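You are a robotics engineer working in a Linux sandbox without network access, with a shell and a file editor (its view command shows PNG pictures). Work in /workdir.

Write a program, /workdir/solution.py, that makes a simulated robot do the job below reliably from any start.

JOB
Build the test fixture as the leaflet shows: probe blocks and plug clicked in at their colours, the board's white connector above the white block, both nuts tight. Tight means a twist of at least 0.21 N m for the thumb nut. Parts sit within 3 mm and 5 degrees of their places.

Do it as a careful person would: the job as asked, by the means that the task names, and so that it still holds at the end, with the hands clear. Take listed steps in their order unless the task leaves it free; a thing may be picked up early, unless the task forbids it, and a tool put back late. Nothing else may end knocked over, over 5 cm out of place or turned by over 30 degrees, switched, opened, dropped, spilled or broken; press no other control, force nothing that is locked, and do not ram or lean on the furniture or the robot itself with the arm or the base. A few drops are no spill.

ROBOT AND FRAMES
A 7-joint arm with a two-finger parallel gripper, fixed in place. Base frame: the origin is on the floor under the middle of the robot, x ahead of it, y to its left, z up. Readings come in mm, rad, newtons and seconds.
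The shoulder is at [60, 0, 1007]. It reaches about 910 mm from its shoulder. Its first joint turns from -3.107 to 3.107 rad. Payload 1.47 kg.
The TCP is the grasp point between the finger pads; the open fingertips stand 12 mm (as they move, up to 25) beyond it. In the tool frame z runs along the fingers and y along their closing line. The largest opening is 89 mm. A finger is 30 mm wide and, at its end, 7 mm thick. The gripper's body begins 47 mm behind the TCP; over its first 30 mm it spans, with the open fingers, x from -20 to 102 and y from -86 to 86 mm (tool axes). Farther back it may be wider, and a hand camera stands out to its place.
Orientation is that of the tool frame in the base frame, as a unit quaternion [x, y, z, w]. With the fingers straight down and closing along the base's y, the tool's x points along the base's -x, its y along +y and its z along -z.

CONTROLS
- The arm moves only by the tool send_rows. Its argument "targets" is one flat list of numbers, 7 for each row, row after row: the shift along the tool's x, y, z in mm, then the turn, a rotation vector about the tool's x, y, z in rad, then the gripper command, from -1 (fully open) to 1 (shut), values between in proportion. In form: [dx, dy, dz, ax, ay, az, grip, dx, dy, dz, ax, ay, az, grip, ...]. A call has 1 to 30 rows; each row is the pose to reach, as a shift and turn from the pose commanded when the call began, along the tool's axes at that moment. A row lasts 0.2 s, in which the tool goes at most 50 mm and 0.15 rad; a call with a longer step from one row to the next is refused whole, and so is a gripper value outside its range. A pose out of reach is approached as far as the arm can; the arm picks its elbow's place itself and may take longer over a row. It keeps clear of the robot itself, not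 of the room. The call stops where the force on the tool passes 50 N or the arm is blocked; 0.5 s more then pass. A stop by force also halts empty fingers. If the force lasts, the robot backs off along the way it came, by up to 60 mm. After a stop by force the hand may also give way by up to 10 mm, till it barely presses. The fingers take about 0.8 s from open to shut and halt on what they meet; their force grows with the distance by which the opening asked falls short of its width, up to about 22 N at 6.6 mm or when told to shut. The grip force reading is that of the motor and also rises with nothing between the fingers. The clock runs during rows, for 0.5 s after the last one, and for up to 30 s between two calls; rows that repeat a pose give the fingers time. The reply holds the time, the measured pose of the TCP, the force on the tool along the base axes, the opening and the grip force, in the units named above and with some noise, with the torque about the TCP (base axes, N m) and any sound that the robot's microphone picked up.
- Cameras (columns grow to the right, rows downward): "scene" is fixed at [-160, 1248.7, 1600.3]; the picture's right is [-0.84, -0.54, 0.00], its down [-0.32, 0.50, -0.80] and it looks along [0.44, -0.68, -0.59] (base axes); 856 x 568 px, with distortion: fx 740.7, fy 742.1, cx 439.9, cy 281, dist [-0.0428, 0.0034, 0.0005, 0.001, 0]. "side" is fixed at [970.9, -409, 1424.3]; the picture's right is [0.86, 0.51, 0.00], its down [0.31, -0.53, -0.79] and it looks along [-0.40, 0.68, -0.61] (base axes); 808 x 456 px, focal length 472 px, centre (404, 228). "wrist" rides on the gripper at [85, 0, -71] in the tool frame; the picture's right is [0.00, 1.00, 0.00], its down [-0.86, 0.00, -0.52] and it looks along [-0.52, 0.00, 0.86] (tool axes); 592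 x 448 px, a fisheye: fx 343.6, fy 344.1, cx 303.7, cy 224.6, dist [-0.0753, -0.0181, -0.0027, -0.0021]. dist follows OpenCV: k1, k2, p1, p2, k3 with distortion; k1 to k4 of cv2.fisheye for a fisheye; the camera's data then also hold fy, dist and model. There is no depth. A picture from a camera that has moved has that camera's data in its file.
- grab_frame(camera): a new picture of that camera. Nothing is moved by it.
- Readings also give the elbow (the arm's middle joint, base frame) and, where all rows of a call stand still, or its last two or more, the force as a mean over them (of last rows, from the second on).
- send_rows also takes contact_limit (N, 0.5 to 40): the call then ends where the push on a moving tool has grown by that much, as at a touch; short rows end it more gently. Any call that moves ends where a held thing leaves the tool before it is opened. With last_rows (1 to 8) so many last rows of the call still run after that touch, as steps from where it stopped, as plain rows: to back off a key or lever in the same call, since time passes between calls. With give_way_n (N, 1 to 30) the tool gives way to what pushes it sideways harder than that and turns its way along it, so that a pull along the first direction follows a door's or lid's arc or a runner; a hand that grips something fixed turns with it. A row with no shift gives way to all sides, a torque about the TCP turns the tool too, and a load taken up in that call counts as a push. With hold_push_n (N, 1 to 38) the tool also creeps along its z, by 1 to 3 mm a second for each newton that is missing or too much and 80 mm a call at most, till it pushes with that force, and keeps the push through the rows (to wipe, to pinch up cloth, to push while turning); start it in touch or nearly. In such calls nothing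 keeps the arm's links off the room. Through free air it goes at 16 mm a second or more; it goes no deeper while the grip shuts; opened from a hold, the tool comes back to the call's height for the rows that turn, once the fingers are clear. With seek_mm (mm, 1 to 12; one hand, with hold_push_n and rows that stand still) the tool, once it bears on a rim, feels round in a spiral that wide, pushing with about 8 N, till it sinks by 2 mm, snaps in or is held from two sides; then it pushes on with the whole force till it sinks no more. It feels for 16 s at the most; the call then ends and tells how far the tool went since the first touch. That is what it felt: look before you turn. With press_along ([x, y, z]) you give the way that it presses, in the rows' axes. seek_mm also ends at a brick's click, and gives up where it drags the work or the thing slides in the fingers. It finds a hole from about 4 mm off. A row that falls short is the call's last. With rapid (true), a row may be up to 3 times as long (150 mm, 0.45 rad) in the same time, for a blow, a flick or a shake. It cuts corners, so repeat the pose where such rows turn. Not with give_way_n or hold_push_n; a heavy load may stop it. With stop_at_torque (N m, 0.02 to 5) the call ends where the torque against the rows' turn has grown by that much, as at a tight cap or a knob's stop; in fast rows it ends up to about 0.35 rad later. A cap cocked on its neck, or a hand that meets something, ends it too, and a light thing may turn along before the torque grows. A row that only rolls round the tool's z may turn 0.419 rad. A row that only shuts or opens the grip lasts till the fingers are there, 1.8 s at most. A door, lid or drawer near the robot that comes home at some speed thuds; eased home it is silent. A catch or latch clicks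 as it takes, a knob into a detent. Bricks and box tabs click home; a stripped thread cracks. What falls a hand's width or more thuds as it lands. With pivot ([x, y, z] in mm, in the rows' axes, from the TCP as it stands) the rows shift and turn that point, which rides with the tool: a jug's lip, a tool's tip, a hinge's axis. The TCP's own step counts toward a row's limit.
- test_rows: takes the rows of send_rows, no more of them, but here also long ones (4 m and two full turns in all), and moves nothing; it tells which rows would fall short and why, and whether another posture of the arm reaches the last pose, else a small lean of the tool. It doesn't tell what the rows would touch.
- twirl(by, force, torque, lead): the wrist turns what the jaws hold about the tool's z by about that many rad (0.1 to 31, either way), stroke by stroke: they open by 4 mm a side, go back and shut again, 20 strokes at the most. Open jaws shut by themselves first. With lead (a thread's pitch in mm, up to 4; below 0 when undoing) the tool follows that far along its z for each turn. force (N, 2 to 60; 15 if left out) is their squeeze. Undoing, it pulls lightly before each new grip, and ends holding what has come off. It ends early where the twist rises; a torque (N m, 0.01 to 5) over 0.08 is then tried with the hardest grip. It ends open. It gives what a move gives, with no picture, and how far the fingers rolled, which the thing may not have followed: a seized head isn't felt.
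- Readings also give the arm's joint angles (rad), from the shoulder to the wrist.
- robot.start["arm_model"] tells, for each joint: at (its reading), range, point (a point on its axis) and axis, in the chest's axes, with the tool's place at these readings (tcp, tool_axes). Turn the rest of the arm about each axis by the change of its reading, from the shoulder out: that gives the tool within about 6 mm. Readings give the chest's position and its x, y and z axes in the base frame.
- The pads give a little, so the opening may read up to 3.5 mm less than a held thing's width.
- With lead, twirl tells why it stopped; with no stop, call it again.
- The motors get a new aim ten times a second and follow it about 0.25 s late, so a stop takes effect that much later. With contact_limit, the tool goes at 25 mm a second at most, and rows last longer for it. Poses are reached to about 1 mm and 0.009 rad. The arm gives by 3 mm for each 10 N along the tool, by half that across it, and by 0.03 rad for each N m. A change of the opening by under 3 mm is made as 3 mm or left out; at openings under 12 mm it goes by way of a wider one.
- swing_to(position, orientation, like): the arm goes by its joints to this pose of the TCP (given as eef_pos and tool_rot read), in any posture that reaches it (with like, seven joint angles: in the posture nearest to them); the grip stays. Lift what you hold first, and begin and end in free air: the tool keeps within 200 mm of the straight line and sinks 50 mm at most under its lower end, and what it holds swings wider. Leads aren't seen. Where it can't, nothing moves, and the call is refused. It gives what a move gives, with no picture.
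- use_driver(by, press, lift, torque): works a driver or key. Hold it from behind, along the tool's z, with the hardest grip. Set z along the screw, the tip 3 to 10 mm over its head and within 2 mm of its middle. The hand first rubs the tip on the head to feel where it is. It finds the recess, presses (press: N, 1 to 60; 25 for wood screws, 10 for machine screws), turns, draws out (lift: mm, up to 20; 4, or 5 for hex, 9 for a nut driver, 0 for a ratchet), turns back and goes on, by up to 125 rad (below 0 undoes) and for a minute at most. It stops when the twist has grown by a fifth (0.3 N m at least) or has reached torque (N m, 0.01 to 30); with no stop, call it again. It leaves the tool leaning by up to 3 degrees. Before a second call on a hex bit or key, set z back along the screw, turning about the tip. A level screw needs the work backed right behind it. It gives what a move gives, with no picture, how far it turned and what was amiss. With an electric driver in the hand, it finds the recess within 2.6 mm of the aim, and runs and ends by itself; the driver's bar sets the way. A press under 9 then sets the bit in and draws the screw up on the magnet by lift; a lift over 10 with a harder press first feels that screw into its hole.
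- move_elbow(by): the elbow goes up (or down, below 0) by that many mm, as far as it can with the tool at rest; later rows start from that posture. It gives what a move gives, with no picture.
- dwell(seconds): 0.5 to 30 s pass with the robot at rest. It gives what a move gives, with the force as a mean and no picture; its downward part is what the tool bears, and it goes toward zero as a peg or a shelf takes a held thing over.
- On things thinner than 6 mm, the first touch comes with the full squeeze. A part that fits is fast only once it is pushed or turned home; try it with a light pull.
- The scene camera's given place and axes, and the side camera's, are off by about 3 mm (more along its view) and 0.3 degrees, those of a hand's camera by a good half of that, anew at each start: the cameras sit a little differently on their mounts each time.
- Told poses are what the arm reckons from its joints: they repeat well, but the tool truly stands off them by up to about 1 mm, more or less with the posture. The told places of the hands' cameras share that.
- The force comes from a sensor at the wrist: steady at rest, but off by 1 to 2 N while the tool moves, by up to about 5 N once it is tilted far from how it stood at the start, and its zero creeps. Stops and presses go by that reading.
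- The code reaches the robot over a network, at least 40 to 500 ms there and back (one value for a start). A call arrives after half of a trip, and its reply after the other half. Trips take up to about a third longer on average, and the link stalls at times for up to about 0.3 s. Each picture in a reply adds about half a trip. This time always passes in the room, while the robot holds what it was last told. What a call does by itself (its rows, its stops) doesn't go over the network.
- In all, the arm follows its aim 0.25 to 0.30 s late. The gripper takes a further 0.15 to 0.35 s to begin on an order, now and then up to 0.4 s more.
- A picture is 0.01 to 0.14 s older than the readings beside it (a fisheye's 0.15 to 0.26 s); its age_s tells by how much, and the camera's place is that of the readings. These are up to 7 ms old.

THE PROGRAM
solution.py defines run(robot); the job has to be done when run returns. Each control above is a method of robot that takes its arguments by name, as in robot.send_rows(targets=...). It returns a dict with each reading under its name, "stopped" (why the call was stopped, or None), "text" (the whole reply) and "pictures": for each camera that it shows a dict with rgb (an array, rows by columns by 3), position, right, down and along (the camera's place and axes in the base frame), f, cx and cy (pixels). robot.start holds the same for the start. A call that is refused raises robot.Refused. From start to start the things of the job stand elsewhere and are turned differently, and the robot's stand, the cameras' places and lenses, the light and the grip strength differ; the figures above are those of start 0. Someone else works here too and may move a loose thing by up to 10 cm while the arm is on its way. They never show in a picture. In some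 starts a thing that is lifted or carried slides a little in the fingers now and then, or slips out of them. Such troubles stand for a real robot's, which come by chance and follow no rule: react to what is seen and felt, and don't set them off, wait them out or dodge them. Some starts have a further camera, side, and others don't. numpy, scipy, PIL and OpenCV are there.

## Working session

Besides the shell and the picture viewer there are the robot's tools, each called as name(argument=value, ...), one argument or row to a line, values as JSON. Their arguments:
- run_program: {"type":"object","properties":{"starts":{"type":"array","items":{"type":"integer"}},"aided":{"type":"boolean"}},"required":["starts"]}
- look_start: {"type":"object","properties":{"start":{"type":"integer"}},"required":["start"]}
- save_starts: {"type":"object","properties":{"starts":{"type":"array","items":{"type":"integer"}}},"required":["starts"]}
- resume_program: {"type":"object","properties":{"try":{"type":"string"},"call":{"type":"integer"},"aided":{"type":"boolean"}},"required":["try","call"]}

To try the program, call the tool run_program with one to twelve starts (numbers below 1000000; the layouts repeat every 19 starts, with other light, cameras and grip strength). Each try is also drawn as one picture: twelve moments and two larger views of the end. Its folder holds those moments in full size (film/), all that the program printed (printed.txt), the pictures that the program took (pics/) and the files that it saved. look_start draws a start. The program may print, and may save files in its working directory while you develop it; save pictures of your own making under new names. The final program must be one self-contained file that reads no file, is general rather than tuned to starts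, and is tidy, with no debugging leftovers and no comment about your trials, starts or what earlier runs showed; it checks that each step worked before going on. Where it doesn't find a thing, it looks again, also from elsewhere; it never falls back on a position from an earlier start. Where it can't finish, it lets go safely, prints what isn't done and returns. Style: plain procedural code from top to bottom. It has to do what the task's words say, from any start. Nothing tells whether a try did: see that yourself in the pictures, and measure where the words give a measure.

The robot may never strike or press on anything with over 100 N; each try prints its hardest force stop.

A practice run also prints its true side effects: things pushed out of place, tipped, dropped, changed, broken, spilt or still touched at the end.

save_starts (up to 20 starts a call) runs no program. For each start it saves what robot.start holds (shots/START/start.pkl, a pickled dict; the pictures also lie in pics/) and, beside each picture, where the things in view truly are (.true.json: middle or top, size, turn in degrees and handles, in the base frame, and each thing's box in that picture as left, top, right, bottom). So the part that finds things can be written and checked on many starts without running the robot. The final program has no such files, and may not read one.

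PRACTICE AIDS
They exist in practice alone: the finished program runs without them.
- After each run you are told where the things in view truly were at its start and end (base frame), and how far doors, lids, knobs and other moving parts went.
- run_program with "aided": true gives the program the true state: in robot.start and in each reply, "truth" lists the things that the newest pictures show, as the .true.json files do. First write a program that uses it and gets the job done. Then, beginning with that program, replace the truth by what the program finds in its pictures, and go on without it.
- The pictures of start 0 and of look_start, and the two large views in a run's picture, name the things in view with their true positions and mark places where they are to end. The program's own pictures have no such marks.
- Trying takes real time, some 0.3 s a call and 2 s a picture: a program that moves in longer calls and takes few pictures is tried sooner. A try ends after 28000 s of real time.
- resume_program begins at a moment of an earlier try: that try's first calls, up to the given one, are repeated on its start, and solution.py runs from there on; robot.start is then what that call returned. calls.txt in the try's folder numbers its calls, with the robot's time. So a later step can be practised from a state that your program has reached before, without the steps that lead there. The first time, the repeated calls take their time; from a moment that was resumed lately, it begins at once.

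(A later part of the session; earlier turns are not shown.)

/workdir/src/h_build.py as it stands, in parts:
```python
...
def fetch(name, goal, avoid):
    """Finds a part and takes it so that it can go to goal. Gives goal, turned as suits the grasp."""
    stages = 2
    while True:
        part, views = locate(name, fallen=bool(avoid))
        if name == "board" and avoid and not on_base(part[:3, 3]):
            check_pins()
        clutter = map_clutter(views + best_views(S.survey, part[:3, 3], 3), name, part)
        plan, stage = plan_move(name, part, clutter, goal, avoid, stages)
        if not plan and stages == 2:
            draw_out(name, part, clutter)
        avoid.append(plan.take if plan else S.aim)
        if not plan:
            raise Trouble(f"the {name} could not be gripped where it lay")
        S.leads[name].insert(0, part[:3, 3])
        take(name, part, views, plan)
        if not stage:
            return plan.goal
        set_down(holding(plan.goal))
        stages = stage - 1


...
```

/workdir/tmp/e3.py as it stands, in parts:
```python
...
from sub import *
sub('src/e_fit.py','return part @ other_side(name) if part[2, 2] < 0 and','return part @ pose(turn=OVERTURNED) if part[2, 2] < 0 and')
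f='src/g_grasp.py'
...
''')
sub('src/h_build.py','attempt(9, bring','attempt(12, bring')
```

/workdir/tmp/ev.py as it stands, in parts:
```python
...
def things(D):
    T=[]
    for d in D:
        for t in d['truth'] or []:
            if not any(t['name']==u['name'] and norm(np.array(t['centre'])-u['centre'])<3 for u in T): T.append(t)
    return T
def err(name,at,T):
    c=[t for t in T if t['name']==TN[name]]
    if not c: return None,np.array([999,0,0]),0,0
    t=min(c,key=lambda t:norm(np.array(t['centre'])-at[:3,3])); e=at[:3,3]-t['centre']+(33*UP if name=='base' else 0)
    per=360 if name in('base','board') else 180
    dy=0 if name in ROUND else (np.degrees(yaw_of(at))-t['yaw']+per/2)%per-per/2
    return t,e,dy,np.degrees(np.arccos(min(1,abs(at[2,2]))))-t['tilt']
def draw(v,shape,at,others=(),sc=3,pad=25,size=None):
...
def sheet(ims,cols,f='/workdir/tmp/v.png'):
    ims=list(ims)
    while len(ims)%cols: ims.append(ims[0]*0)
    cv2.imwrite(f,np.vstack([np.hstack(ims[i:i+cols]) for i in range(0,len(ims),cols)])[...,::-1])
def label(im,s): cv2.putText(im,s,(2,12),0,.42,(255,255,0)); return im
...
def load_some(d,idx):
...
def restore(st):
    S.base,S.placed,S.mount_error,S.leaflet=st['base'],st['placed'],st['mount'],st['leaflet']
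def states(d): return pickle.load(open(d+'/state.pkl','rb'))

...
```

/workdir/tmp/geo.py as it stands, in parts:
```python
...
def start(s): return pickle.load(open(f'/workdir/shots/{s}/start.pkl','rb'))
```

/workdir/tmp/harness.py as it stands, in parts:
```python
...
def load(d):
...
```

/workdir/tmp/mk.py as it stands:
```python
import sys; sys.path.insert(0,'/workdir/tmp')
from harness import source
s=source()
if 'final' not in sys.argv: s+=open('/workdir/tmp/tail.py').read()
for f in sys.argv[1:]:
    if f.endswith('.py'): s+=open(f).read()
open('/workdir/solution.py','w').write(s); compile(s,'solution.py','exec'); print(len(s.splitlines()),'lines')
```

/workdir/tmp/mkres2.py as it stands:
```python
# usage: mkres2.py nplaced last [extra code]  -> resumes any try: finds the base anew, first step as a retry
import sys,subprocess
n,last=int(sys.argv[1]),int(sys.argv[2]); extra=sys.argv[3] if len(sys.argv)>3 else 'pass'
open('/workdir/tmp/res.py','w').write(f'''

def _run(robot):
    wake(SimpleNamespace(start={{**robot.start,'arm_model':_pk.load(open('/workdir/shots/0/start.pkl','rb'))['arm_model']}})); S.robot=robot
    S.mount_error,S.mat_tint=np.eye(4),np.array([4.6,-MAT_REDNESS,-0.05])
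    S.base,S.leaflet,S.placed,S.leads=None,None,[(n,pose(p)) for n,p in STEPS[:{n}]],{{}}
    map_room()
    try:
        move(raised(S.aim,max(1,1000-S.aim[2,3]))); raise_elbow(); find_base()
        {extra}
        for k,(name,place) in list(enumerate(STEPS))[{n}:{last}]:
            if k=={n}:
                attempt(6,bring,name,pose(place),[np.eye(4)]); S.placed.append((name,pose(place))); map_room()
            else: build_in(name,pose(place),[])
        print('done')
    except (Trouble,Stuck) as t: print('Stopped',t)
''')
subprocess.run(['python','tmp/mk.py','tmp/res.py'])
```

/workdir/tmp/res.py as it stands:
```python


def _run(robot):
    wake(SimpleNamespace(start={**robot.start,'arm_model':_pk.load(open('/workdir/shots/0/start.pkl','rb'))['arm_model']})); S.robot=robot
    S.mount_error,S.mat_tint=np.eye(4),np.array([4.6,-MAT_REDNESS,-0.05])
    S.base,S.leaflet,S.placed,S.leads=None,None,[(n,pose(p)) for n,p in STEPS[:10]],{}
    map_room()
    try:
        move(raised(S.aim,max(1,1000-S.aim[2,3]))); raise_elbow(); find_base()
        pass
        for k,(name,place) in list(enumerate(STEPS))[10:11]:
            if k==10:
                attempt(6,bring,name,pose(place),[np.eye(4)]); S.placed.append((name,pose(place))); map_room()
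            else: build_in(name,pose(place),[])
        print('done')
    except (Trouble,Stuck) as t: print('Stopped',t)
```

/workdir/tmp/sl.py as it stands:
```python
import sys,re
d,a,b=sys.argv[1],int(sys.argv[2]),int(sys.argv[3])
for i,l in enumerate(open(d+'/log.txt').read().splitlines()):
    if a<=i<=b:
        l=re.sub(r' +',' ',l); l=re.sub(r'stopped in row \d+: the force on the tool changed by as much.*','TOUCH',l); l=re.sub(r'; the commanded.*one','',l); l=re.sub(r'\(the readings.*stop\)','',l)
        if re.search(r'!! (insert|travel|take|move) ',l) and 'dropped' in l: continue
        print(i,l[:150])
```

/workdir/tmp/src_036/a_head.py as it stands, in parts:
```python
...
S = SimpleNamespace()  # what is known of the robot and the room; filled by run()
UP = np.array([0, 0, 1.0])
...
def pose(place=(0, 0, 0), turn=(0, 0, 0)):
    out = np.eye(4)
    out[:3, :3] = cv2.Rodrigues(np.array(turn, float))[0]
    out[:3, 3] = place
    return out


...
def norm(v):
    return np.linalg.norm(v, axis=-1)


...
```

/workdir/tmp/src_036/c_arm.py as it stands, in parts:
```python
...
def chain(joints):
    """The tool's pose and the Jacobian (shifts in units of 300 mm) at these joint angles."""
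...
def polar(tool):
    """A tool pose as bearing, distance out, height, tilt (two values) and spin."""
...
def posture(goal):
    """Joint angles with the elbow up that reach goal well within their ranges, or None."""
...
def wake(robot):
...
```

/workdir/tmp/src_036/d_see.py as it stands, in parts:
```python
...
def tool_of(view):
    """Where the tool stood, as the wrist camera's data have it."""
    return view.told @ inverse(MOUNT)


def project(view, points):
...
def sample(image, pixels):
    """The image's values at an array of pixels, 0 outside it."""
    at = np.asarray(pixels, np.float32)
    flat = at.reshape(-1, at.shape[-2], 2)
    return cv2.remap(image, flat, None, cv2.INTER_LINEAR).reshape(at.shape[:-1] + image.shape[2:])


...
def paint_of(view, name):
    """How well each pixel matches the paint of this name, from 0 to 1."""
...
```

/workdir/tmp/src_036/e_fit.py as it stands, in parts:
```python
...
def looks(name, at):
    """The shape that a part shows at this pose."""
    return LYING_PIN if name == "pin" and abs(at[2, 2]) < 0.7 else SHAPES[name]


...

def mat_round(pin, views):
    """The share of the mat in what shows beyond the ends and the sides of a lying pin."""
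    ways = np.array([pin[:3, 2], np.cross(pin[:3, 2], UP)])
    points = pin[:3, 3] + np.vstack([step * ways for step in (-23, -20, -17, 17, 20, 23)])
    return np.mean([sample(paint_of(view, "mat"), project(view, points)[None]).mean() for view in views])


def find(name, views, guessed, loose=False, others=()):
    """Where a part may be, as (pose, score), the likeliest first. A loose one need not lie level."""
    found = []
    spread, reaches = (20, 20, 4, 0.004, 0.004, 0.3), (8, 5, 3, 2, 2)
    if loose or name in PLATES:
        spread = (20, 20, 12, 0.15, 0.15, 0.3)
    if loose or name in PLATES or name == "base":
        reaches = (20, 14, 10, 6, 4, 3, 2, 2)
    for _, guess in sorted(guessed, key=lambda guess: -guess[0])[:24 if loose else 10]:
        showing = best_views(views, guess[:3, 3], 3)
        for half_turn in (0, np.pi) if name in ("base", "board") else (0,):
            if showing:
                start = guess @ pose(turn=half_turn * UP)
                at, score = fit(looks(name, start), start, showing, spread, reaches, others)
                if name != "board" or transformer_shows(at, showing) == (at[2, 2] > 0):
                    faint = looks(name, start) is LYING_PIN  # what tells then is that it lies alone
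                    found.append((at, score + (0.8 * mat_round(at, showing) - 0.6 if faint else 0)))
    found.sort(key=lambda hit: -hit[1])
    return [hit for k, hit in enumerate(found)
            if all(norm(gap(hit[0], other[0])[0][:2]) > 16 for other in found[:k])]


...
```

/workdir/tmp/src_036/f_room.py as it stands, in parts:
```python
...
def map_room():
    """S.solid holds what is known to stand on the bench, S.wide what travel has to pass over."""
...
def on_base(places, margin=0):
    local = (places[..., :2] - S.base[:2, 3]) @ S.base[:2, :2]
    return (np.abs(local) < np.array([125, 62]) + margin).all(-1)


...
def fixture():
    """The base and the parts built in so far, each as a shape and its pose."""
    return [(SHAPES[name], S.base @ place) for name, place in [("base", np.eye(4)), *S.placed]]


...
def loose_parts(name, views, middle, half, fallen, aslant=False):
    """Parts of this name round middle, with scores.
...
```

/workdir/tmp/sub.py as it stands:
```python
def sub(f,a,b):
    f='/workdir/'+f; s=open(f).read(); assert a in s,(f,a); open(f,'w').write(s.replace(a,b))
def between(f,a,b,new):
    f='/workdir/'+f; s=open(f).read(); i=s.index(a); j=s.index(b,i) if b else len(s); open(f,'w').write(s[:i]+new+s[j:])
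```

```bash
cd /workdir; python tmp/sl.py runs/037_start195 0 140; echo; python tmp/sl.py runs/038_start195 0 100
```

```text
0 [36 933s] survey 11
1 [54 974s] base 0.84 [ 506.32 -100.32 772. ] err [ 0.32 -0.32 0. ] tilt 0/0 dyaw -0.0 leaflet [672.77 -64.05]
2 [63 990s] look [ 506. -100.] 2
3 [63 990s] seen 0.02 [0.44 1.04 2.72] [0. 0.02 0. ] err [-36.68 283.68 60. ] tilt 0/0 dyaw -0.0 !! NOT IN PLACE
4 [70 1003s] look [ 544. -384.] 2
5 [70 1003s] match [0.84, 0.79]
6 [70 1003s] located board [ 543.04 -383.96 763.94] err [ 0.04 0.04 -0.06] tilt 1/0 dyaw 0.4 fallen
7 [78 1021s] look [506. -18.] 2
8 [78 1021s] seen 0.09 [-0.1 0.35 0.15] [-0. 0. -0.] err [ 0.37 -5.32 -2. ] tilt 0/26 dyaw 0.0 !! NOT IN PLACE
9 [84 1029s] look [506. -18.] 2
10 [84 1029s] match [0.84, 0.33]
11 [84 1029s] located pin [506.45 -12.73 809.94] err [0.45 0.27 0.94] tilt 17/26 dyaw 0.0 fallen
12 [84 1029s] plan None
13 [114 1082s] survey 9
14 [114 1082s] free spot [378.1 385.9 740. ]
15 [114 1082s] plan cost 2.5 w 14/30 tip [ 0. 0. -6.] lean 15 spin -1.5 t 1.1
16 [114 1082s] plan None
17 [114 1082s] STAGE 1
18 [122 1097s] refit [-0.05 -0.01 0.02] err [0.4 0.26 0.97] tilt 17/26 dyaw 0.0 hover 0.44
19 [124 1102s] feel left 0.7 F [-0.1 -0.3 -0.1] w 30.4 
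20 [126 1106s] taken F [ 0. -0.2 -0.5] w 13.7 
21 [130 1119s] feel left 4.8 part [-485.14 -130.46 -18.68] F [ 0.4 -0.1 0.3] w 13.7 TOUCH
22 [134 1125s] set down
23 [142 1136s] look [378. 386.] 2
24 [142 1136s] match [0.96, 0.9]
25 [142 1136s] located pin [367.89 375.24 746.86] err [ 0.89 -0.76 -0.14] tilt 90/90 dyaw 0.0 fallen
26 [142 1136s] plan None
27 [150 1155s] look [506. -18.] 2
28 [150 1155s] seen 0.00 [-0.09 -0.33 0.25] [ 0. -0. 0.] err [ 0.37 159.68 -3. ] tilt 0/25 dyaw 0.0 !! NOT IN PLACE
29 [185 1208s] survey 11
30 [193 1227s] look [368. 376.] 2
31 [193 1227s] match [0.93, 0.87]
32 [193 1227s] located pin [367.72 375.33 746.88] err [ 0.72 -0.67 -0.12] tilt 90/90 dyaw 0.0 fallen
33 [193 1227s] plan None
34 [226 1283s] survey 10
35 [226 1283s] free spot [530.1 403.9 740. ]
36 [226 1283s] plan cost 8.5 w 14/30 tip [ 7.29 0. -3. ] lean 30 spin -0.0 t 7.1
37 [226 1283s] plan None
38 [226 1283s] STAGE 1
39 [236 1311s] refit [-0.02 0.08 0.02] err [ 0.7 -0.59 -0.11] tilt 90/90 dyaw 0.0 hover 0.65
40 [238 1317s] feel left 0.3 F [0.3 0.2 0.5] w 30.0 
41 [240 1320s] taken F [0. 0.5 0.3] w 13.7 
42 [243 1328s] !! UNWOUND [-1.89 -0.69 2.83 2.72 0.05 -1.27 0.24] [-2.11 -0.87 2.59 0.58 -2.71 -1.65 3. ]
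43 [245 1332s] !! UNWOUND [-2.13 -0.88 2.59 0.57 -2.69 -1.65 3.02] [-2.12 -0.86 2.58 0.6 -2.7 -1.64 3.01]
44 [247 1334s] !! UNWOUND [-2.13 -0.89 2.58 0.55 -2.69 -1.66 3.03] [-2.13 -0.89 2.58 0.55 -2.69 -1.66 3.03]
45 [248 1336s] !! travel the arm stopped on its way: fell short
46 [248 1336s] !! set_down the arm stopped on its way: fell short
47 [249 1337s] !! UNWOUND [-2.13 -0.88 2.58 0.57 -2.68 -1.65 3.04] [-2.12 -0.87 2.58 0.6 -2.69 -1.64 3.03]
48 [252 1351s] feel left 4.2 part [-474.76 -138.49 -25. ] F [0. 0.4 0.9] w 13.7 TOUCH
49 [256 1357s] set down
50 [260 1368s] !! UNWOUND [ 2.84 -0.28 -2.01 2.63 -2.96 0.68 2.78] [ 0.87 0.21 0.02 1.57 -0. 1.36 0.01]
51 [279 1404s] base 0.84 [ 506.1 -100.31 772. ] err [ 0.1 -0.31 0. ] tilt 0/0 dyaw 0.0 leaflet [672.77 -64.05]
52 [286 1416s] look [368. 375.] 2
53 [286 1416s] match [0.89, 0.85]
54 [286 1416s] located pin [367.49 375.11 746.87] err [ 0.49 -0.89 -0.13] tilt 90/90 dyaw 0.0 fallen
55 [286 1416s] plan None
56 [316 1468s] survey 9
57 [316 1468s] free spot [528.1 403.9 740. ]
58 [316 1468s] plan cost 10.5 w 14/30 tip [ 7.29 0. -3. ] lean 30 spin -0.0 t 7.0
59 [316 1468s] plan cost 7.1 w 25/41 tip [ 0. 5.5 -0. ] lean 90 spin 1.6 t 1.5
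60 [316 1468s] STAGE 2
61 [326 1496s] refit [-0.02 0.05 -0.02] err [ 0.48 -0.84 -0.14] tilt 90/90 dyaw 0.0 hover 0.61
62 [328 1501s] feel left 0.3 F [-0.2 0.4 -0.1] w 40.8 
63 [330 1505s] taken F [-0.2 0.5 -0.4] w 24.8 
64 [334 1515s] feel left 4.2 part [-503.86 23.15 -24.94] F [-0.2 0.6 0.2] w 24.8 TOUCH
65 [338 1521s] set down
66 [344 1529s] look [528. 404.] 2
67 [344 1529s] match [0.92, 0.87]
68 [344 1529s] located pin [529.55 404.86 746.85] err [ 0.55 0.86 -0.15] tilt 90/90 dyaw 0.0 fallen
69 [344 1529s] plan None
70 [372 1580s] survey 8
71 [372 1580s] free spot [378.1 385.9 740. ]
72 [372 1580s] plan cost 8.6 w 14/30 tip [ 7.29 0. -3. ] lean 30 spin -1.1 t 7.9
73 [372 1580s] STAGE 1
74 [380 1601s] refit [ 0.02 -0.23 0.01] err [ 0.58 0.63 -0.14] tilt 90/90 dyaw 0.0 hover 0.58
75 [382 1607s] feel left 0.2 F [-0.6 0.5 -0.1] w 30.0 
76 [384 1610s] taken F [-0.3 0.4 -0.5] w 13.3 
77 [388 1623s] feel left 4.0 part [-486.75 -127.72 -19.48] F [-0.4 0.2 0.6] w 13.3 TOUCH
78 [392 1629s] set down
79 [400 1640s] look [378. 386.] 2
80 [400 1640s] match [0.96, 0.9]
81 [400 1640s] located pin [378.01 386.11 752.51] err [ 0.01 0.11 -0.49] tilt 0/0 dyaw 0.0 fallen
82 [400 1640s] plan cost 2.4 w 14/30 tip [ 0. 0. -3.] lean 0 spin -0.3 t 0.5
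83 [407 1651s] refit [-0.03 -0.21 0.11] err [-0.02 -0.09 -0.39] tilt 0/0 dyaw 0.0 hover 0.98
84 [409 1657s] feel left 0.5 F [-0.1 0.5 0.1] w 30.0 
85 [411 1660s] taken F [-0.3 0.2 -0.3] w 13.7 
86 [413 1665s] !! reply None stopped in row 13: the held thing left the tool [511.0, 90.0, 914.1]
87 [413 1665s] !! travel the pin slipped out of the fingers
88 [413 1665s] !! insert the pin slipped out of the fingers
89 [421 1676s] look [506. -18.] 2
90 [421 1676s] seen 0.00 [ 0.25 -0.59 0.14] [0. 0. 0.] err [ 0.08 159.69 -3. ] tilt 0/25 dyaw 0.0 !! NOT IN PLACE
91 [428 1685s] look [511. 90.] 2
92 [434 1695s] look [504. 142.] 2
93 [434 1695s] match [0.33, 0.31, 0.09, 0.06, 0.91, 0.85]
94 [434 1695s] located pin [504.34 141.99 752.5 ] err [ 0.34 -0.01 -0.5 ] tilt 0/0 dyaw 0.0 fallen
95 [434 1695s] plan cost 4.0 w 14/30 tip [0. 0. 0.] lean 0 spin -0.3 t 2.8
96 [439 1708s] refit [-0.05 -0.01 0.03] err [ 0.29 -0.02 -0.47] tilt 0/0 dyaw 0.0 hover 0.49
97 [441 1713s] feel left 0.4 F [-0.2 0.3 0. ] w 29.6 
98 [443 1716s] taken F [-0.4 0.4 -0.3] w 13.3 
99 [447 1723s] inhand err [-0.3 -0.42 -0.17] tilt 0/0 dyaw 0.0 
100 [453 1735s] feel left 0.4 part [-81.9 -0.08 34.93] F [-0.1 0.4 0.3] w 13.3 TOUCH
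101 [459 1743s] seen 0.99 [ 0.13 -0.07 -0.2 ] [ 0. -0. -0.] err [ 0.08 -0.31 0. ] tilt 0/0 dyaw 0.0 
102 [459 1743s] == done pin
103 [467 1755s] look [ 506. -182.] 2
104 [467 1755s] seen 0.19 [-0.27 1.09 1.53] [-0. -0. -0.] err [ 0.12 -4.31 -3. ] tilt 0/25 dyaw 0.0 !! NOT IN PLACE
105 [474 1764s] look [ 506. -182.] 2
106 [474 1764s] match [0.81]
107 [474 1764s] located pin [ 506.24 -176.73 810.07] err [0.24 1.27 0.07] tilt 12/25 dyaw 0.0 fallen
108 [474 1764s] plan cost 3.0 w 14/30 tip [-4. 0. -3.] lean 0 spin 1.9 t 1.0
109 [480 1779s] refit [-0.02 -0.05 -0.37] err [ 0.22 1.22 -0.3 ] tilt 13/25 dyaw 0.0 hover 0.87
110 [482 1784s] feel left -0.0 F [-0.4 0. 0.3] w 30.0 
111 [484 1788s] taken F [-0.4 0. -0.2] w 13.7 
112 [489 1798s] inhand err [-0.16 -1.45 -0.41] tilt 0/13 dyaw 0.0 
113 [495 1810s] feel left 7.8 part [82.03 0.1 42.32] F [-0.5 0.2 0.6] w 13.7 TOUCH
114 [497 1811s] inhand err [ 0.22 -1.35 0.32] tilt 0/12 dyaw 0.0 
115 [498 1817s] press part [84.2 -1.28 36.12] F [-0.3 0.5 1.5] w 13.7 stopped in row 5: it sank and bears again, or is held from two sides; the commanded 
116 [512 1838s] look [ 506. -182.] 2
117 [512 1838s] seen 0.94 [-0.86 0.64 0.15] [-0. -0.01 -0. ] err [ 1.12 -1.31 0. ] tilt 0/0 dyaw 0.0 
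118 [512 1838s] == done pin
119 [512 1838s] plan cost 1.7 w 22/38 tip [ 0. 0. -4.5] lean 0 spin 0.7 t 1.5
120 [521 1852s] refit [ 0.02 -0.15 0.21] err [ 0.06 -0.11 0.15] tilt 0/0 dyaw 0.4 hover 0.57
121 [523 1857s] feel left 0.2 F [-0.3 0.4 0.2] w 37.6 
122 [525 1861s] taken F [-0.2 0.2 -0.6] w 22.0 
123 [530 1868s] inhand err [ 0.68 -0.52 0.85] tilt 0/0 dyaw -0.1 
124 [536 1881s] feel left 0.9 part [ 0.09 0.5 52.45] F [-0.4 0.4 0.4] w 22.0 
125 [549 1898s] look [ 506. -100.] 2
126 [549 1898s] seen 0.76 [ 0.24 -0.07 -0.34] [-0. -0.01 0.01] err [ 0.32 -0.32 0. ] tilt 0/0 dyaw -0.0 

0 [37 1202s] survey 11
1 [55 1244s] base 0.85 [ 506.22 -100.31 772. ] err [ 0.22 -0.31 0. ] tilt 0/0 dyaw -0.0 leaflet [672.77 -64.05]
2 [64 1260s] look [ 506. -100.] 2
3 [64 1260s] seen 0.79 [ 0.85 -0.47 0.93] [-0. 0.11 0.01] err [-0.78 0.69 -1. ] tilt 0/7 dyaw -0.0 !! NOT IN PLACE
4 [71 1271s] look [ 506. -100.] 2
5 [71 1271s] match [0.78]
6 [71 1271s] located board [ 506.93 -100.68 824.79] err [-0.07 0.32 -0.21] tilt 7/7 dyaw 0.2 fallen
7 [71 1271s] plan cost 1.7 w 22/38 tip [ 0. 0. -4.5] lean 0 spin 0.2 t 1.5
8 [103 1326s] survey 10
9 [103 1326s] free spot [378.1 385.9 740. ]
10 [103 1326s] plan cost 1.7 w 22/38 tip [ 0. 0. -4.5] lean 0 spin 0.2 t 0.6
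11 [103 1326s] plan None
12 [103 1326s] STAGE 1
13 [112 1342s] refit [ 0.01 -0.04 0.13] err [-0.07 0.28 -0.08] tilt 7/7 dyaw 0.2 hover 0.67
14 [114 1348s] feel left -0.4 F [0.1 0.3 0. ] w 37.6 
15 [116 1351s] taken F [ 0.1 0.5 -1. ] w 22.0 
16 [120 1363s] feel left 3.6 part [-486.65 -130.28 -20.37] F [-0.3 -0.2 0.8] w 22.0 TOUCH
17 [124 1368s] set down
18 [132 1378s] look [378. 386.] 2
19 [132 1378s] match [0.92, 0.86]
20 [132 1378s] located board [376.45 386.41 752.25] err [ 0.45 -0.59 0.25] tilt 0/0 dyaw 0.1 fallen
21 [140 1391s] look [506. -18.] 2
22 [140 1391s] seen 0.00 [0.23 0.03 2.75] [-0. 0. 0.] err [34.29 -2.31 3. ] tilt 0/91 dyaw 0.0 !! NOT IN PLACE
23 [146 1398s] look [506. -18.] 2
24 [146 1398s] match [0.5]
25 [181 1452s] survey 11
26 [188 1468s] look [253. 50.] 2
27 [188 1468s] match []
28 [195 1480s] look [428. 345.] 2
29 [202 1491s] look [347. 417.] 2
30 [202 1491s] match [0.54, 0.52, 0.43, 0.34]
31 [208 1503s] look [ 564. -331.] 2
32 [214 1514s] look [ 497. -165.] 2
33 [214 1514s] match [0.5, 0.33, 0.04, -0.01, 0.43]
34 [221 1525s] look [ 428. -449.] 2
35 [228 1536s] look [ 566. -329.] 2
36 [228 1536s] match [0.54, 0.52, 0.32, 0.39, 0.27, 0.04, 0.0]
37 [234 1547s] look [ 506. -100.] 2
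38 [240 1558s] look [474. -17.] 2
39 [240 1558s] match [0.4]
40 [272 1607s] survey 10
41 [279 1624s] look [428. 346.] 2
42 [286 1635s] look [302. 499.] 2
43 [286 1635s] match [0.55, 0.5, 0.13, 0.1]
44 [293 1650s] look [ 245. -260.] 2
45 [293 1650s] match [-0.11, -0.16]
46 [300 1662s] look [ 564. -329.] 2
47 [306 1672s] look [ 430. -330.] 2
48 [306 1672s] match [0.54, 0.43, 0.04, 0.03, 0.51, 0.51, 0.24]
49 [313 1683s] look [ 209. -135.] 2
50 [313 1683s] match [0.41, 0.37]
51 [319 1694s] look [ 506. -100.] 2
52 [325 1704s] look [474. -16.] 2
53 [325 1704s] match [0.46]
54 [331 1715s] look [ 428. -450.] 2
55 [338 1726s] look [ 563. -332.] 2
56 [338 1726s] match [0.53, 0.51, 0.35, 0.08, 0.52, 0.47, 0.04, 0.02]
57 [344 1736s] look [ 565. -451.] 2
58 [350 1746s] look [ 426. -330.] 2
59 [350 1746s] match [0.54, 0.46, 0.26, 0.49, 0.46, 0.37, 0.02]
```

```bash
cd /workdir && cat > tmp/t65.py <<'E'
exec(open('/workdir/tmp/ev.py').read())
d='runs/038_start195'
S.shoulder=np.array([60,0,1007.])
ims=[]
def share(pin,views,paints):
    ways = np.array([pin[:3, 2], np.cross(pin[:3, 2], UP)])
    points = pin[:3, 3] + np.vstack([step * ways for step in (-23, -20, -17, 17, 20, 23)])
    return np.mean([sample(np.maximum.reduce([paint_of(view, p) for p in paints]), project(view, points)[None]).mean() for view in views])
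_mr=mat_round
mat_round=lambda p,v:0.75
for st in states(d):
    if st['what']=='lookfor' and st['name']=='pin':
        restore(st); map_room()
        D=load_some(d,[st['pic']-1,st['pic']]); V=[x['v'] for x in D]
        lead=tool_of(V[0])[:3,3]
        if st['call'] not in (146,214,240,325): continue
        F=loose_parts('pin',V,np.array([506,-100,740.]),190,True,True)
        print(st['call'])
        for at,s in F[:6]:
            t,e,_,_=err('pin',at,things(D))
            print('   ',at[:3,3].round(1),round(np.degrees(np.arccos(at[2,2]))),round(s,2),'err',round(norm(e),1),'mat %.2f all %.2f'%(share(at,V,['mat']),share(at,V,['mat','brown','slate','orange'])))
        for at,s in F[:3]: ims+=[label(draw(v,looks('pin',at),at,fixture(),size=200,pad=30),f"{st['call']} {s:.2f}") for v in V]
sheet(ims,6)
E
python tmp/t65.py
```

```text
146
    [471.9 -16.4 804.1] 92 0.67 err 0.4 mat 0.15 all 0.72
    [ 493.6 -163.7  809.4] 80 0.62 err 1.5 mat 0.00 all 0.86
    [ 513.4 -138.6  809.9] 6 0.52 err 32.0 mat 0.00 all 0.19
    [ 507.5 -239.9  819.7] 90 0.48 err 78.0 mat 0.31 all 0.39
    [ 528.3 -212.8  869.3] 91 0.43 err 85.5 mat 0.38 all 0.38
    [ 507.2 -291.8  743. ] 1 0.34 err 144.0 mat 0.00 all 0.51
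214
    [472.8  -0.8 799.3] 90 0.59 err 15.9 mat 0.04 all 0.49
    [ 493.9 -164.   807.9] 88 0.53 err 0.2 mat 0.00 all 0.55
    [ 673.2 -138.   752.6] 5 0.3 err 189.3 mat 0.12 all 0.13
    [499.6 -12.  871.8] 85 0.24 err 73.3 mat 0.44 all 0.57
240
    [ 518.9 -212.4  868.7] 2 0.64 err 81.5 mat 0.25 all 0.25
    [ 493.7 -163.2  810.2] 78 0.62 err 2.3 mat 0.00 all 0.56
    [471.9 -16.3 805.2] 92 0.56 err 1.2 mat 0.00 all 0.78
    [ 327.5 -234.5  749.9] 89 0.54 err 189.9 mat 0.62 all 0.62
    [ 514.8 -237.9  822.2] 90 0.5 err 78.1 mat 0.25 all 0.37
    [ 503.2 -138.5  810.4] 5 0.5 err 27.2 mat 0.00 all 0.17
325
    [ 520.3 -213.   866.4] 5 0.7 err 80.6 mat 0.28 all 0.28
    [471.9 -16.2 805. ] 92 0.67 err 1.1 mat 0.00 all 0.77
    [ 493.6 -162.9  810.8] 74 0.62 err 3.0 mat 0.00 all 0.62
    [ 328.  -233.4  750.9] 90 0.56 err 188.8 mat 0.62 all 0.62
    [ 504.  -140.   806.8] 2 0.45 err 26.1 mat 0.00 all 0.14
    [ 506.1 -203.1  877.4] 91 0.44 err 80.6 mat 0.33 all 0.33
```

View /workdir/tmp/v.png

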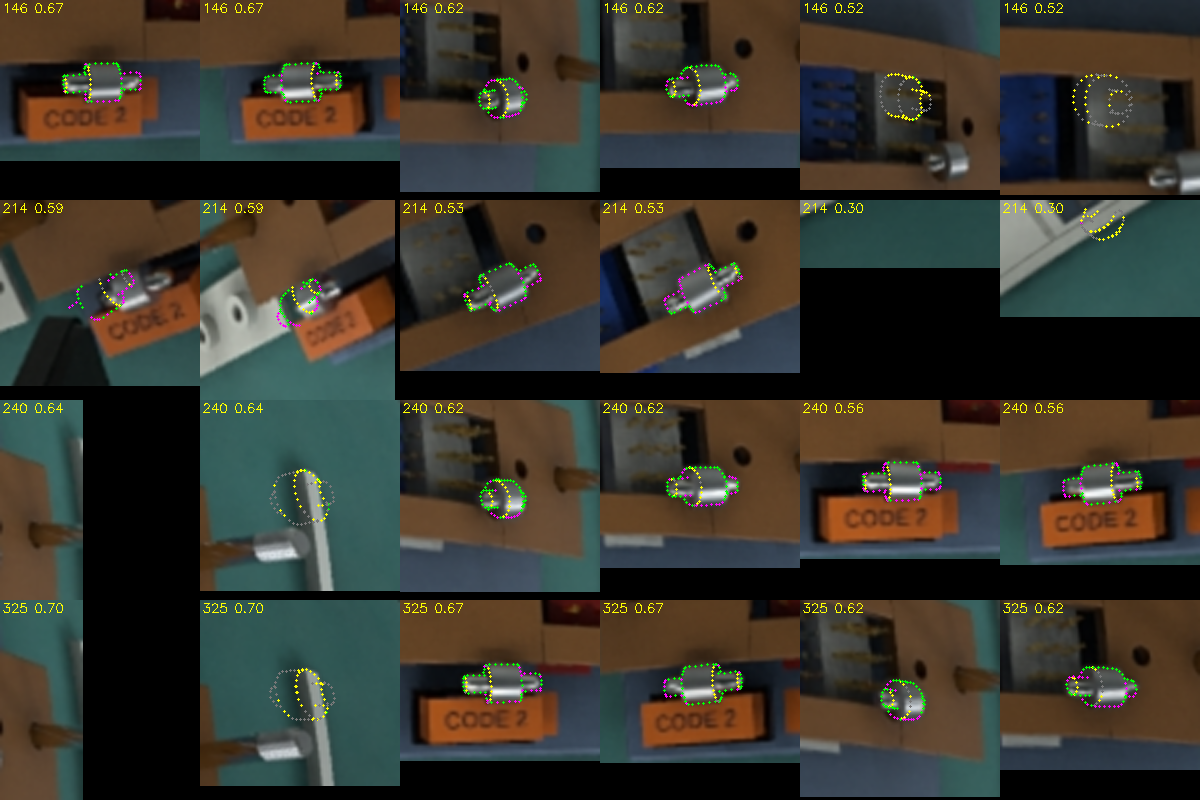

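```bash
cd /workdir && python - <<'E'
exec(open('tmp/sub.py').read())
between('src/e_fit.py','def mat_round','def find(','''def ground_round(pin, views):
    """How much of what shows beyond the ends and the sides of a lying pin is the ground that it lies on."""
    ways = np.array([pin[:3, 2], np.cross(pin[:3, 2], UP)])
    points = pin[:3, 3] + np.vstack([step * ways for step in (-23, -20, -17, 17, 20, 23)])
    paints, most = (("mat", "brown", "slate", "orange"), 0.8) if on_base(pin[:3, 3]) else (("mat",), 1)
    shown = [np.max([sample(paint_of(view, paint), project(view, points)[None]) for paint in paints], 0)
             for view in views]
    return min(np.mean(shown) / most, 1)


''')
sub('src/e_fit.py','0.8 * mat_round(at, showing)','0.8 * ground_round(at, showing)')
E
sed -n 1,3p runs/037_start195/calls.txt; cat tmp/harness.py | sed -n 1,60p; ls runs/037_start195
```

```text
1 0.3 s grab_frame
2 6.2 s send_rows
3 7.5 s send_rows
import sys, pickle, time, numpy as np, glob
np.set_printoptions(suppress=True,linewidth=200,precision=2)
def source(skip=()):
    return ''.join(open(f).read() for f in sorted(glob.glob('/workdir/src/*.py')) if not any(k in f for k in skip))
class Spy:
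    def __init__(s,robot):
        s._r=robot; s.start=robot.start; s.Refused=robot.Refused; s.last=robot.start; s.meta=[]; s.tag=''; s.truth=robot.start.get('truth'); s.n=0
    def __getattr__(s,name):
        f=getattr(s._r,name)
        def call(**kw):
            r=f(**kw); s.n+=1
            if r.get('truth'): s.truth=r['truth']
            if name=='grab_frame':
                s.meta.append(dict(tag=s.tag,cam=kw['camera'],call=s.n,truth=r.get('truth'),r={k:v for k,v in s.last.items() if k in('eef_pos','tool_rot','width','joint angles','time_s')}))
                pickle.dump(s.meta,open('meta.pkl','wb'))
            elif 'eef_pos' in r: s.last=r
            return r
        return call
def load(d):
    import json,cv2
    meta=pickle.load(open(d+'/meta.pkl','rb')); out=[]
    fs=[f for f in sorted(glob.glob(d+'/pics/*.png'),key=lambda f:int(f.split('/')[-1].split('_')[0])) if not f.split('/')[-1].startswith('000')]
    fs=fs[len(fs)-len(meta):] if len(fs)>len(meta) else fs
    for m,f in zip(meta,fs):
        c=json.load(open(f[:-3]+'json'))
        for k in('position','right','down','along','dist'):
            if k in c: c[k]=np.array(c[k],float)
        c['rgb']=cv2.imread(f)[...,::-1].copy(); out.append(dict(m,c=c,file=f))
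    return out
calls.txt
film
film.png
log.txt
meta.pkl
pics
printed.txt
solution.py
state.pkl
```

```bash
cd /workdir && python - <<'E'
exec(open('/workdir/tmp/ev.py').read())
M=pickle.load(open('runs/037_start195/meta.pkl','rb'))
S.shoulder=np.array([60,0,1007.])
for m in M:
    if 215<m['call']<265:
        r=m['r']; T=pose(r['eef_pos'],Rotation.from_quat(r['tool_rot']).as_rotvec()); print(m['call'],m['tag'],polar(T),np.array(r['joint angles']))
for st in states('runs/037_start195'):
    if 225<st['call']<260: print(st['what'],st['call'])
E
sed -n 690,716p runs/037_start195/calls.txt | tr '\n' ';'
```

```text
216 survey [   0.    614.8  1044.4    -0.     -0.55    0.  ] [ 0.04  0.09 -0.04  1.93  0.01  0.58 -0.01]
219 survey [  -0.35  614.92 1044.9     0.     -0.54    0.  ] [-0.14  0.09 -0.21  1.92  0.04  0.58 -0.03]
222 survey [  -0.7   615.59 1045.      0.     -0.55    0.  ] [-0.33  0.1  -0.38  1.92  0.07  0.58 -0.06]
226 survey [  -1.05  615.46 1045.6    -0.     -0.55    0.  ] [-0.52  0.11 -0.55  1.92  0.1   0.58 -0.07]
236 hover pin [  0.88 467.02 811.6   -0.05  -1.05  -0.05] [-1.51 -0.76  2.42  2.75 -0.07 -1.24  0.54]
263 base [ -0.22 459.25 931.6   -0.07   0.07  -2.4 ] [ 0.42  0.07 -0.62  2.07 -0.03  1.09  2.43]
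hover 236
690 1308.7 s send_rows;691 1309.9 s send_rows;692 1311.2 s send_rows;693 1311.7 s grab_frame;694 1314.0 s send_rows;695 1316.8 s send_rows;696 1318.6 s send_rows;697 1320.2 s send_rows;698 1321.7 s move_elbow;699 1323.1 s send_rows;700 1328.2 s send_rows;701 1330.6 s send_rows;702 1331.7 s send_rows;703 1333.3 s send_rows;704 1334.5 s send_rows;705 1336.0 s send_rows;706 1337.2 s send_rows;707 1341.3 s send_rows;708 1347.1 s send_rows;709 1351.0 s send_rows;710 1352.6 s send_rows;711 1353.9 s send_rows;712 1355.1 s send_rows;713 1357.0 s send_rows;714 1359.1 s move_elbow;715 1360.3 s send_rows;716 1364.2 s send_rows;
```

```bash
cd /workdir && python - <<'E'
exec(open('/workdir/tmp/ev.py').read())
st=pickle.load(open('/workdir/shots/0/start.pkl','rb'))
wake(SimpleNamespace(start=st))
print(S.arm.range.T)
for q in ([-1.51,-0.76,2.42,2.75,-0.07,-1.24,0.54],[-1.89,-0.69,2.83,2.72,0.05,-1.27,0.24],[-2.11,-0.87,2.59,0.58,-2.71,-1.65,3.],[2.84,-0.28,-2.01,2.63,-2.96,0.68,2.78]):
    T,_=chain(np.array(q)); print(polar(T), posture(T))
E
```

```text
[[-3.05 -2.02 -3.05 -0.05 -3.05 -1.66 -3.05]
 [ 3.05  2.06  3.05  3.16  3.05  3.11  3.05]]
[  0.89 466.66 812.28  -0.04  -1.04  -0.05] [ 0.94  0.59  0.    2.75  0.08 -1.24  0.02]
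[  0.89 468.01 797.66  -0.06  -1.05  -0.05] [ 0.94  0.66  0.    2.72  0.1  -1.28  0.03]
[   0.89  530.14 1040.52   -0.     -0.11   -0.01] [ 0.89  0.09  0.    1.75 -0.01  1.2   0.02]
[  0.88 469.06 819.96  -0.05  -1.05  -0.06] [ 0.93  0.56  0.    2.75  0.1  -1.22  0.03]
```

```bash
cd /workdir && grep -c UNWOUND runs/03[456]_*/log.txt | grep -v ":0"; grep -h UNWOUND runs/03[56]_*/log.txt | sed 's/  */ /g' | cut -c1-140 | head -40
```

```text
runs/034_start140/log.txt:19
runs/034_start155/log.txt:1
runs/034_start159/log.txt:4
runs/034_start165/log.txt:2
runs/035_start140/log.txt:4
runs/035_start181/log.txt:4
runs/036_start197/log.txt:4
runs/036_start200/log.txt:1
[81 136s] !! UNWOUND [ 2.6 -0.7 -0.57 2.81 -0.6 0.77 0.85] [ 1.46 0.21 0.04 1.57 -0.01 1.36 0.01]
[85 146s] !! UNWOUND [-0.26 0.82 2.39 2.72 -0.76 0.98 0.75] [ 1.46 0.21 0.05 1.57 -0.01 1.36 0.01]
[92 155s] !! UNWOUND [ 1.74 -0.81 0.24 2.9 0.24 0.76 -0.16] [ 1.45 0.21 0.06 1.57 -0.01 1.36 0.01]
[96 165s] !! UNWOUND [ 0.11 0.93 2.15 2.62 -1.04 1.14 1.08] [ 1.45 0.21 0.06 1.56 -0.01 1.37 0.01]
[1363 1918s] !! UNWOUND [ 2.88 -0.82 -0.67 2.63 -0.51 1.24 0.5 ] [ 1.46 0.21 0.04 1.57 -0.01 1.36 0.01]
[1367 1930s] !! UNWOUND [ 0.48 1.15 2.12 2.45 -0.89 1.55 0.96] [ 1.46 0.21 0.05 1.57 -0.01 1.36 0.01]
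[1376 1943s] !! UNWOUND [ 2.85 -0.81 -0.65 2.63 -0.48 1.25 0.33] [ 1.47 0.21 0.03 1.57 -0.01 1.36 0. ]
[1380 1955s] !! UNWOUND [ 0.58 1.12 2.07 2.4 -0.91 1.55 1.1 ] [ 1.47 0.21 0.04 1.57 -0.01 1.36 0.01]
[80 158s] !! UNWOUND [ 2.66 -0.71 -0.62 2.81 -0.65 0.8 0.91] [ 1.46 0.21 0.04 1.57 -0.01 1.36 0. ]
[84 168s] !! UNWOUND [-0.26 0.81 2.39 2.72 -0.76 0.98 0.76] [ 1.46 0.22 0.05 1.56 -0.01 1.37 0.01]
[91 179s] !! UNWOUND [ 1.75 -0.81 0.24 2.91 0.24 0.74 -0.15] [ 1.45 0.21 0.05 1.57 -0.01 1.36 0.01]
[95 191s] !! UNWOUND [ 0.09 0.9 2.16 2.62 -1.01 1.12 1.06] [ 1.45 0.21 0.06 1.56 -0.01 1.37 0.01]
[546 843s] !! UNWOUND [ 1.92 -0.82 -2.83 1.29 -0.17 1.59 0.15] [-0.97 0.21 -0.04 1.57 0.01 1.36 -0.01]
```

```bash
cd /workdir && grep -n -E " 136[6-9]\.[0-9] s" runs/038_start195/calls.txt; python tmp/mkres2.py 10 11 && python tmp/lint.py
```

```text
705:705 1366.5 s send_rows
706:706 1368.2 s send_rows
707:707 1369.4 s send_rows
1675 lines
unused []
long []
```

resume_program(
  try="038_start195",
  call=706,
  aided=true,
)

```text
start 195: the program ran to its end; ended at 3148 s after 995 calls; force stops 1, the hardest at 50 N; side effects: none; picture: runs/039_start195/film.png
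truly, at the start (base frame, mm): fixture base middle [506.0, -100.0, 805.0], turned -90.0 degrees; brown carrier plate middle [451.0, -390.0, 756.0], turned -90.0 degrees; sample board middle [541.0, -390.0, 764.0], turned -90.0 degrees; clear pressure plate middle [712.0, 236.0, 757.0], turned 0.0 degrees; short brass spacer middle [519.0, 178.0, 748.0], turned -84.0 degrees; long black spacer middle [288.0, -48.0, 760.0], turned -64.0 degrees; locating pin middle [339.0, 235.0, 752.0], turned 73.0 degrees; short brass spacer middle [314.0, -109.0, 751.0], turned -11.0 degrees; long black spacer middle [377.0, -114.0, 760.0], turned 107.0 degrees; locating pin middle [604.0, -145.0, 752.0], turned -123.0 degrees; red probe block middle [541.0, 250.0, 759.0], turned 21.0 degrees; yellow probe block middle [421.0, 101.0, 759.0], turned 163.0 degrees; blue probe block middle [403.0, 303.0, 759.0], turned 95.0 degrees; white probe block middle [294.0, 173.0, 759.0], turned -46.0 degrees; orange coding plug middle [297.0, -316.0, 753.0], turned -36.0 degrees; thumb nut middle [324.0, -230.0, 748.0], turned -2.0 degrees
truly, at the end (base frame, mm): fixture base middle [506.0, -100.0, 805.0], turned -90.0 degrees; brown carrier plate middle [506.0, -101.0, 798.0], turned -90.0 degrees; sample board middle [376.0, 387.0, 752.0], turned -45.0 degrees; clear pressure plate middle [712.0, 236.0, 757.0], turned 0.0 degrees; short brass spacer middle [507.0, -208.0, 783.0], turned 68.0 degrees; long black spacer middle [288.0, -48.0, 760.0], turned -64.0 degrees; locating pin middle [502.0, -22.0, 779.0], turned -16.0 degrees; short brass spacer middle [507.0, 8.0, 783.0], turned 22.0 degrees; long black spacer middle [377.0, -114.0, 760.0], turned 107.0 degrees; locating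 pin middle [494.0, -164.0, 807.0], turned -172.0 degrees; red probe block middle [508.0, -49.0, 795.0], turned -90.0 degrees; yellow probe block middle [506.0, -83.0, 793.0], turned 90.0 degrees; blue probe block middle [506.0, -117.0, 793.0], turned 90.0 degrees; white probe block middle [506.0, -151.0, 793.0], turned 90.0 degrees; orange coding plug middle [460.0, -12.0, 788.0], turned -90.0 degrees; thumb nut middle [324.0, -230.0, 748.0], turned -2.0 degrees
the pin could not be gripped where it lay; trying again
the pin could not be gripped where it lay; trying again
the pin could not be gripped where it lay; trying again
Stopped no pin was found
calls 995 pics 303 time 3147.6 real 1751
```

```bash
cd /workdir; python tmp/sl.py runs/039_start195 0 140 | grep -v -E "look \[|match"
```

```text
0 [29 1413s] survey 8
1 [46 1453s] base 0.85 [ 506.2 -100.29 772. ] err [ 0.2 -0.29 0. ] tilt 0/0 dyaw -0.0 leaflet [671.96 -71.4 ]
3 [55 1469s] seen 0.04 [0.05 2.59 1.06] [-0.01 0.02 -0.01] err [ 130.2 -487.29 72. ] tilt 0/0 dyaw -45.0 !! NOT IN PLACE
6 [62 1482s] located board [376.59 386.6 752.47] err [ 0.59 -0.4 0.47] tilt 0/0 dyaw 0.1 fallen
8 [70 1495s] seen 0.00 [-0.29 0.92 0.49] [-0. -0. -0.] err [34.27 -2.29 3. ] tilt 0/91 dyaw 0.0 !! NOT IN PLACE
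12 [123 1574s] survey 12
27 [223 1748s] survey 12
42 [286 1866s] located pin [471.88 -16.24 804.76] err [-0.12 -0.24 0.76] tilt 90/91 dyaw 0.0 fallen
43 [286 1866s] plan None
44 [318 1923s] survey 10
45 [318 1923s] free spot [532.1 401.9 740. ]
46 [318 1923s] plan None
47 [318 1923s] plan None
48 [323 1948s] feel left 10.6 F [-0.4 0.4 0.4] w 0.0 TOUCH
49 [324 1952s] !! reply pop None [506.0, -28.3, 832.5]
50 [325 1954s] !! DRAWN F [-0.3 0.6 0.2] w 0.0 [512.7 -28.5 878.8]
52 [334 1968s] seen 0.00 [-0.87 0.5 0.23] [-0. -0. -0.] err [34.27 -2.29 5. ] tilt 0/91 dyaw 0.0 !! NOT IN PLACE
60 [397 2064s] survey 11
77 [468 2203s] located pin [471.54 -16.29 802.79] err [-0.46 -0.29 0.79] tilt 89/91 dyaw 0.0 fallen
78 [468 2203s] plan None
79 [500 2260s] survey 10
80 [500 2260s] free spot [532.1 401.9 740. ]
81 [500 2260s] plan None
82 [500 2260s] plan None
83 [505 2286s] feel left 3.5 F [-0.3 0.3 0.9] w 0.0 TOUCH
84 [506 2288s] !! reply None stopped in row 8: the force on the tool passed its limit at 50 N  [473.4, -23.9, 827.3]
85 [507 2290s] !! DRAWN F [-0.4 -0.1 0.8] w 0.0 [471.7 -24.3 870.3]
87 [517 2304s] seen 0.01 [-0.12 0.29 -0.1 ] [-0. -0. 0.] err [ 4.27 3.71 28. ] tilt 0/90 dyaw 0.0 !! NOT IN PLACE
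91 [569 2382s] survey 12
108 [674 2562s] survey 12
124 [736 2679s] located pin [427.23 345.61 752.48] err [-74.77 367.61 -26.52] tilt 0/90 dyaw 0.0 fallen
125 [736 2679s] plan None
126 [773 2742s] survey 11
127 [773 2742s] free spot [532.1 401.9 740. ]
128 [773 2742s] plan None
129 [773 2742s] plan None
130 [778 2780s] feel left 8.2 F [-0.5 -0.5 1.8] w 0.0 TOUCH
131 [780 2786s] !! DRAWN F [ 0.1 -0.3 0.6] w 0.0 [467. 362.9 809.9]
133 [790 2800s] seen 0.02 [0.15 0.62 0.75] [-0. 0. 0.] err [ 4.27 3.71 28. ] tilt 0/90 dyaw 0.0 !! NOT IN PLACE
137 [838 2875s] survey 10
```

```bash
cd /workdir && python - <<'E'
exec(open('tmp/sub.py').read())
sub('src/h_build.py','''        if not plan and stages == 2:
''','''        if not plan and stages == 2 and not on_base(part[:3, 3]):
''')
E
python tmp/mk.py final && python tmp/lint.py && cp -r src tmp/src_040 && cp solution.py tmp/final_040.py && grep -n -E "open\(|pickle|import |truth" solution.py; sed -n 1,200p src/d_see.py
```

```text
1594 lines
unused []
long []
6:from contextlib import suppress
7:from functools import lru_cache
8:from itertools import product
9:from types import SimpleNamespace
11:import cv2
12:import numpy as np
13:from scipy.spatial.transform import Rotation

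# ---------------------------------------------------------------- pictures

def tints(image):
    """Brightness, redness and blueness, as logarithms."""
    red, green, blue = np.moveaxis(np.log(image + 6.0), -1, 0)
    return np.stack([(red + green + blue) / 3, red - green, blue - green], -1)


def teal(tint):
    return (tint[..., 0] > 3.5) & (tint[..., 1] < -0.3) & (tint[..., 2] > -0.2) & (tint[..., 2] < 0.08)


def view_of(picture):
    """A picture with its camera's data. Colours are taken relative to the mat's."""
    told = np.eye(4)
    axes = np.transpose([picture["right"], picture["down"], picture["along"]])
    told[:3, :3], told[:3, 3] = Rotation.from_matrix(axes).as_matrix(), picture["position"]
    image = cv2.GaussianBlur(picture["rgb"].astype(np.float32), (0, 0), 0.6)
    tint = tints(image)
    if teal(tint).mean() > 0.03:
        S.mat_tint = np.median(tint[teal(tint)], axis=0)
    bright, red, blue = np.moveaxis(tint - np.float32(S.mat_tint + [0, MAT_REDNESS, 0]), -1, 0)
    colour = np.float16([np.degrees(np.arctan2(blue, red)), np.hypot(blue, red), bright])
    view = SimpleNamespace(image=image, told=told, on_hand=picture.get("model") == "fisheye",
                           focal=np.array([picture["f"], picture.get("fy", picture["f"])]),
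                           centre=np.array([picture["cx"], picture["cy"]]),
                           dist=np.array(picture.get("dist", np.zeros(5)), float),
                           colour=colour, paints={}, frame=np.zeros(image.shape[:2], np.float32))
    view.frame[3:-3, 3:-3] = 1
    view.open = view.frame
    if view.on_hand:
        told[:3, 3] += S.tool[:3, 3] - tool_of(view)[:3, 3]
        rows, columns = np.indices(view.frame.shape)
        view.frame *= np.hypot(columns - view.centre[0], rows - view.centre[1]) < IMAGE_CIRCLE
        view.hand = fingers(S.width) + PALM
        view.open = view.frame * (1 - covered(view, view.hand, tool_of(view), 4))
    return view


def eye(view):
    return view.told @ S.mount_error if view.on_hand else view.told


def tool_of(view):
    """Where the tool stood, as the wrist camera's data have it."""
    return view.told @ inverse(MOUNT)


def project(view, points):
    x, y, z = np.moveaxis(carry(inverse(eye(view)), points), -1, 0)
    k = view.dist
    if view.on_hand:
        r = np.hypot(x, y) + 1e-9
        t = np.arctan2(r, z)
        t2 = np.minimum(t * t, 1.5)
        scale = t * (1 + t2 * (k[0] + t2 * (k[1] + t2 * (k[2] + t2 * k[3])))) / r
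    else:
        z = np.maximum(z, 1.0)
        r2 = np.minimum((x * x + y * y) / (z * z), 1.5)
        scale = (1 + r2 * (k[0] + r2 * k[1])) / z
    return np.stack([x * scale, y * scale], -1) * view.focal + view.centre


def sample(image, pixels):
    """The image's values at an array of pixels, 0 outside it."""
    at = np.asarray(pixels, np.float32)
    flat = at.reshape(-1, at.shape[-2], 2)
    return cv2.remap(image, flat, None, cv2.INTER_LINEAR).reshape(at.shape[:-1] + image.shape[2:])


def covered(view, solids, at, margin):
    """The pixels that these solids take up."""
    mask = np.zeros(view.frame.shape, np.uint8)
    for solid in solids:
        pixels = project(view, carry(at, solid.points))
        cv2.fillConvexPoly(mask, cv2.convexHull(np.int32(np.round(pixels))), 1)
    return cv2.dilate(mask, np.ones((2 * margin + 1, 2 * margin + 1), np.uint8))


def paint_of(view, name):
    """How well each pixel matches the paint of this name, from 0 to 1."""
    if name not in view.paints:
        hue, depth, bright = np.float32(view.colour)
        match = np.zeros_like(hue)
        for (middle, spread), depths, brights in PAINTS[name]:
            inside = np.minimum.reduce([
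                (spread - np.abs((hue - middle + 180) % 360 - 180)) / 10,
                (depth - depths[0]) / 0.08, (depths[1] - depth) / 0.08,
                (bright - brights[0]) / 0.2, (brights[1] - bright) / 0.2])
            match = np.maximum(match, np.clip(inside + 0.5, 0, 1))
        view.paints[name] = np.uint8(255 * match)
    return view.paints[name] * np.float32(1 / 255)
```

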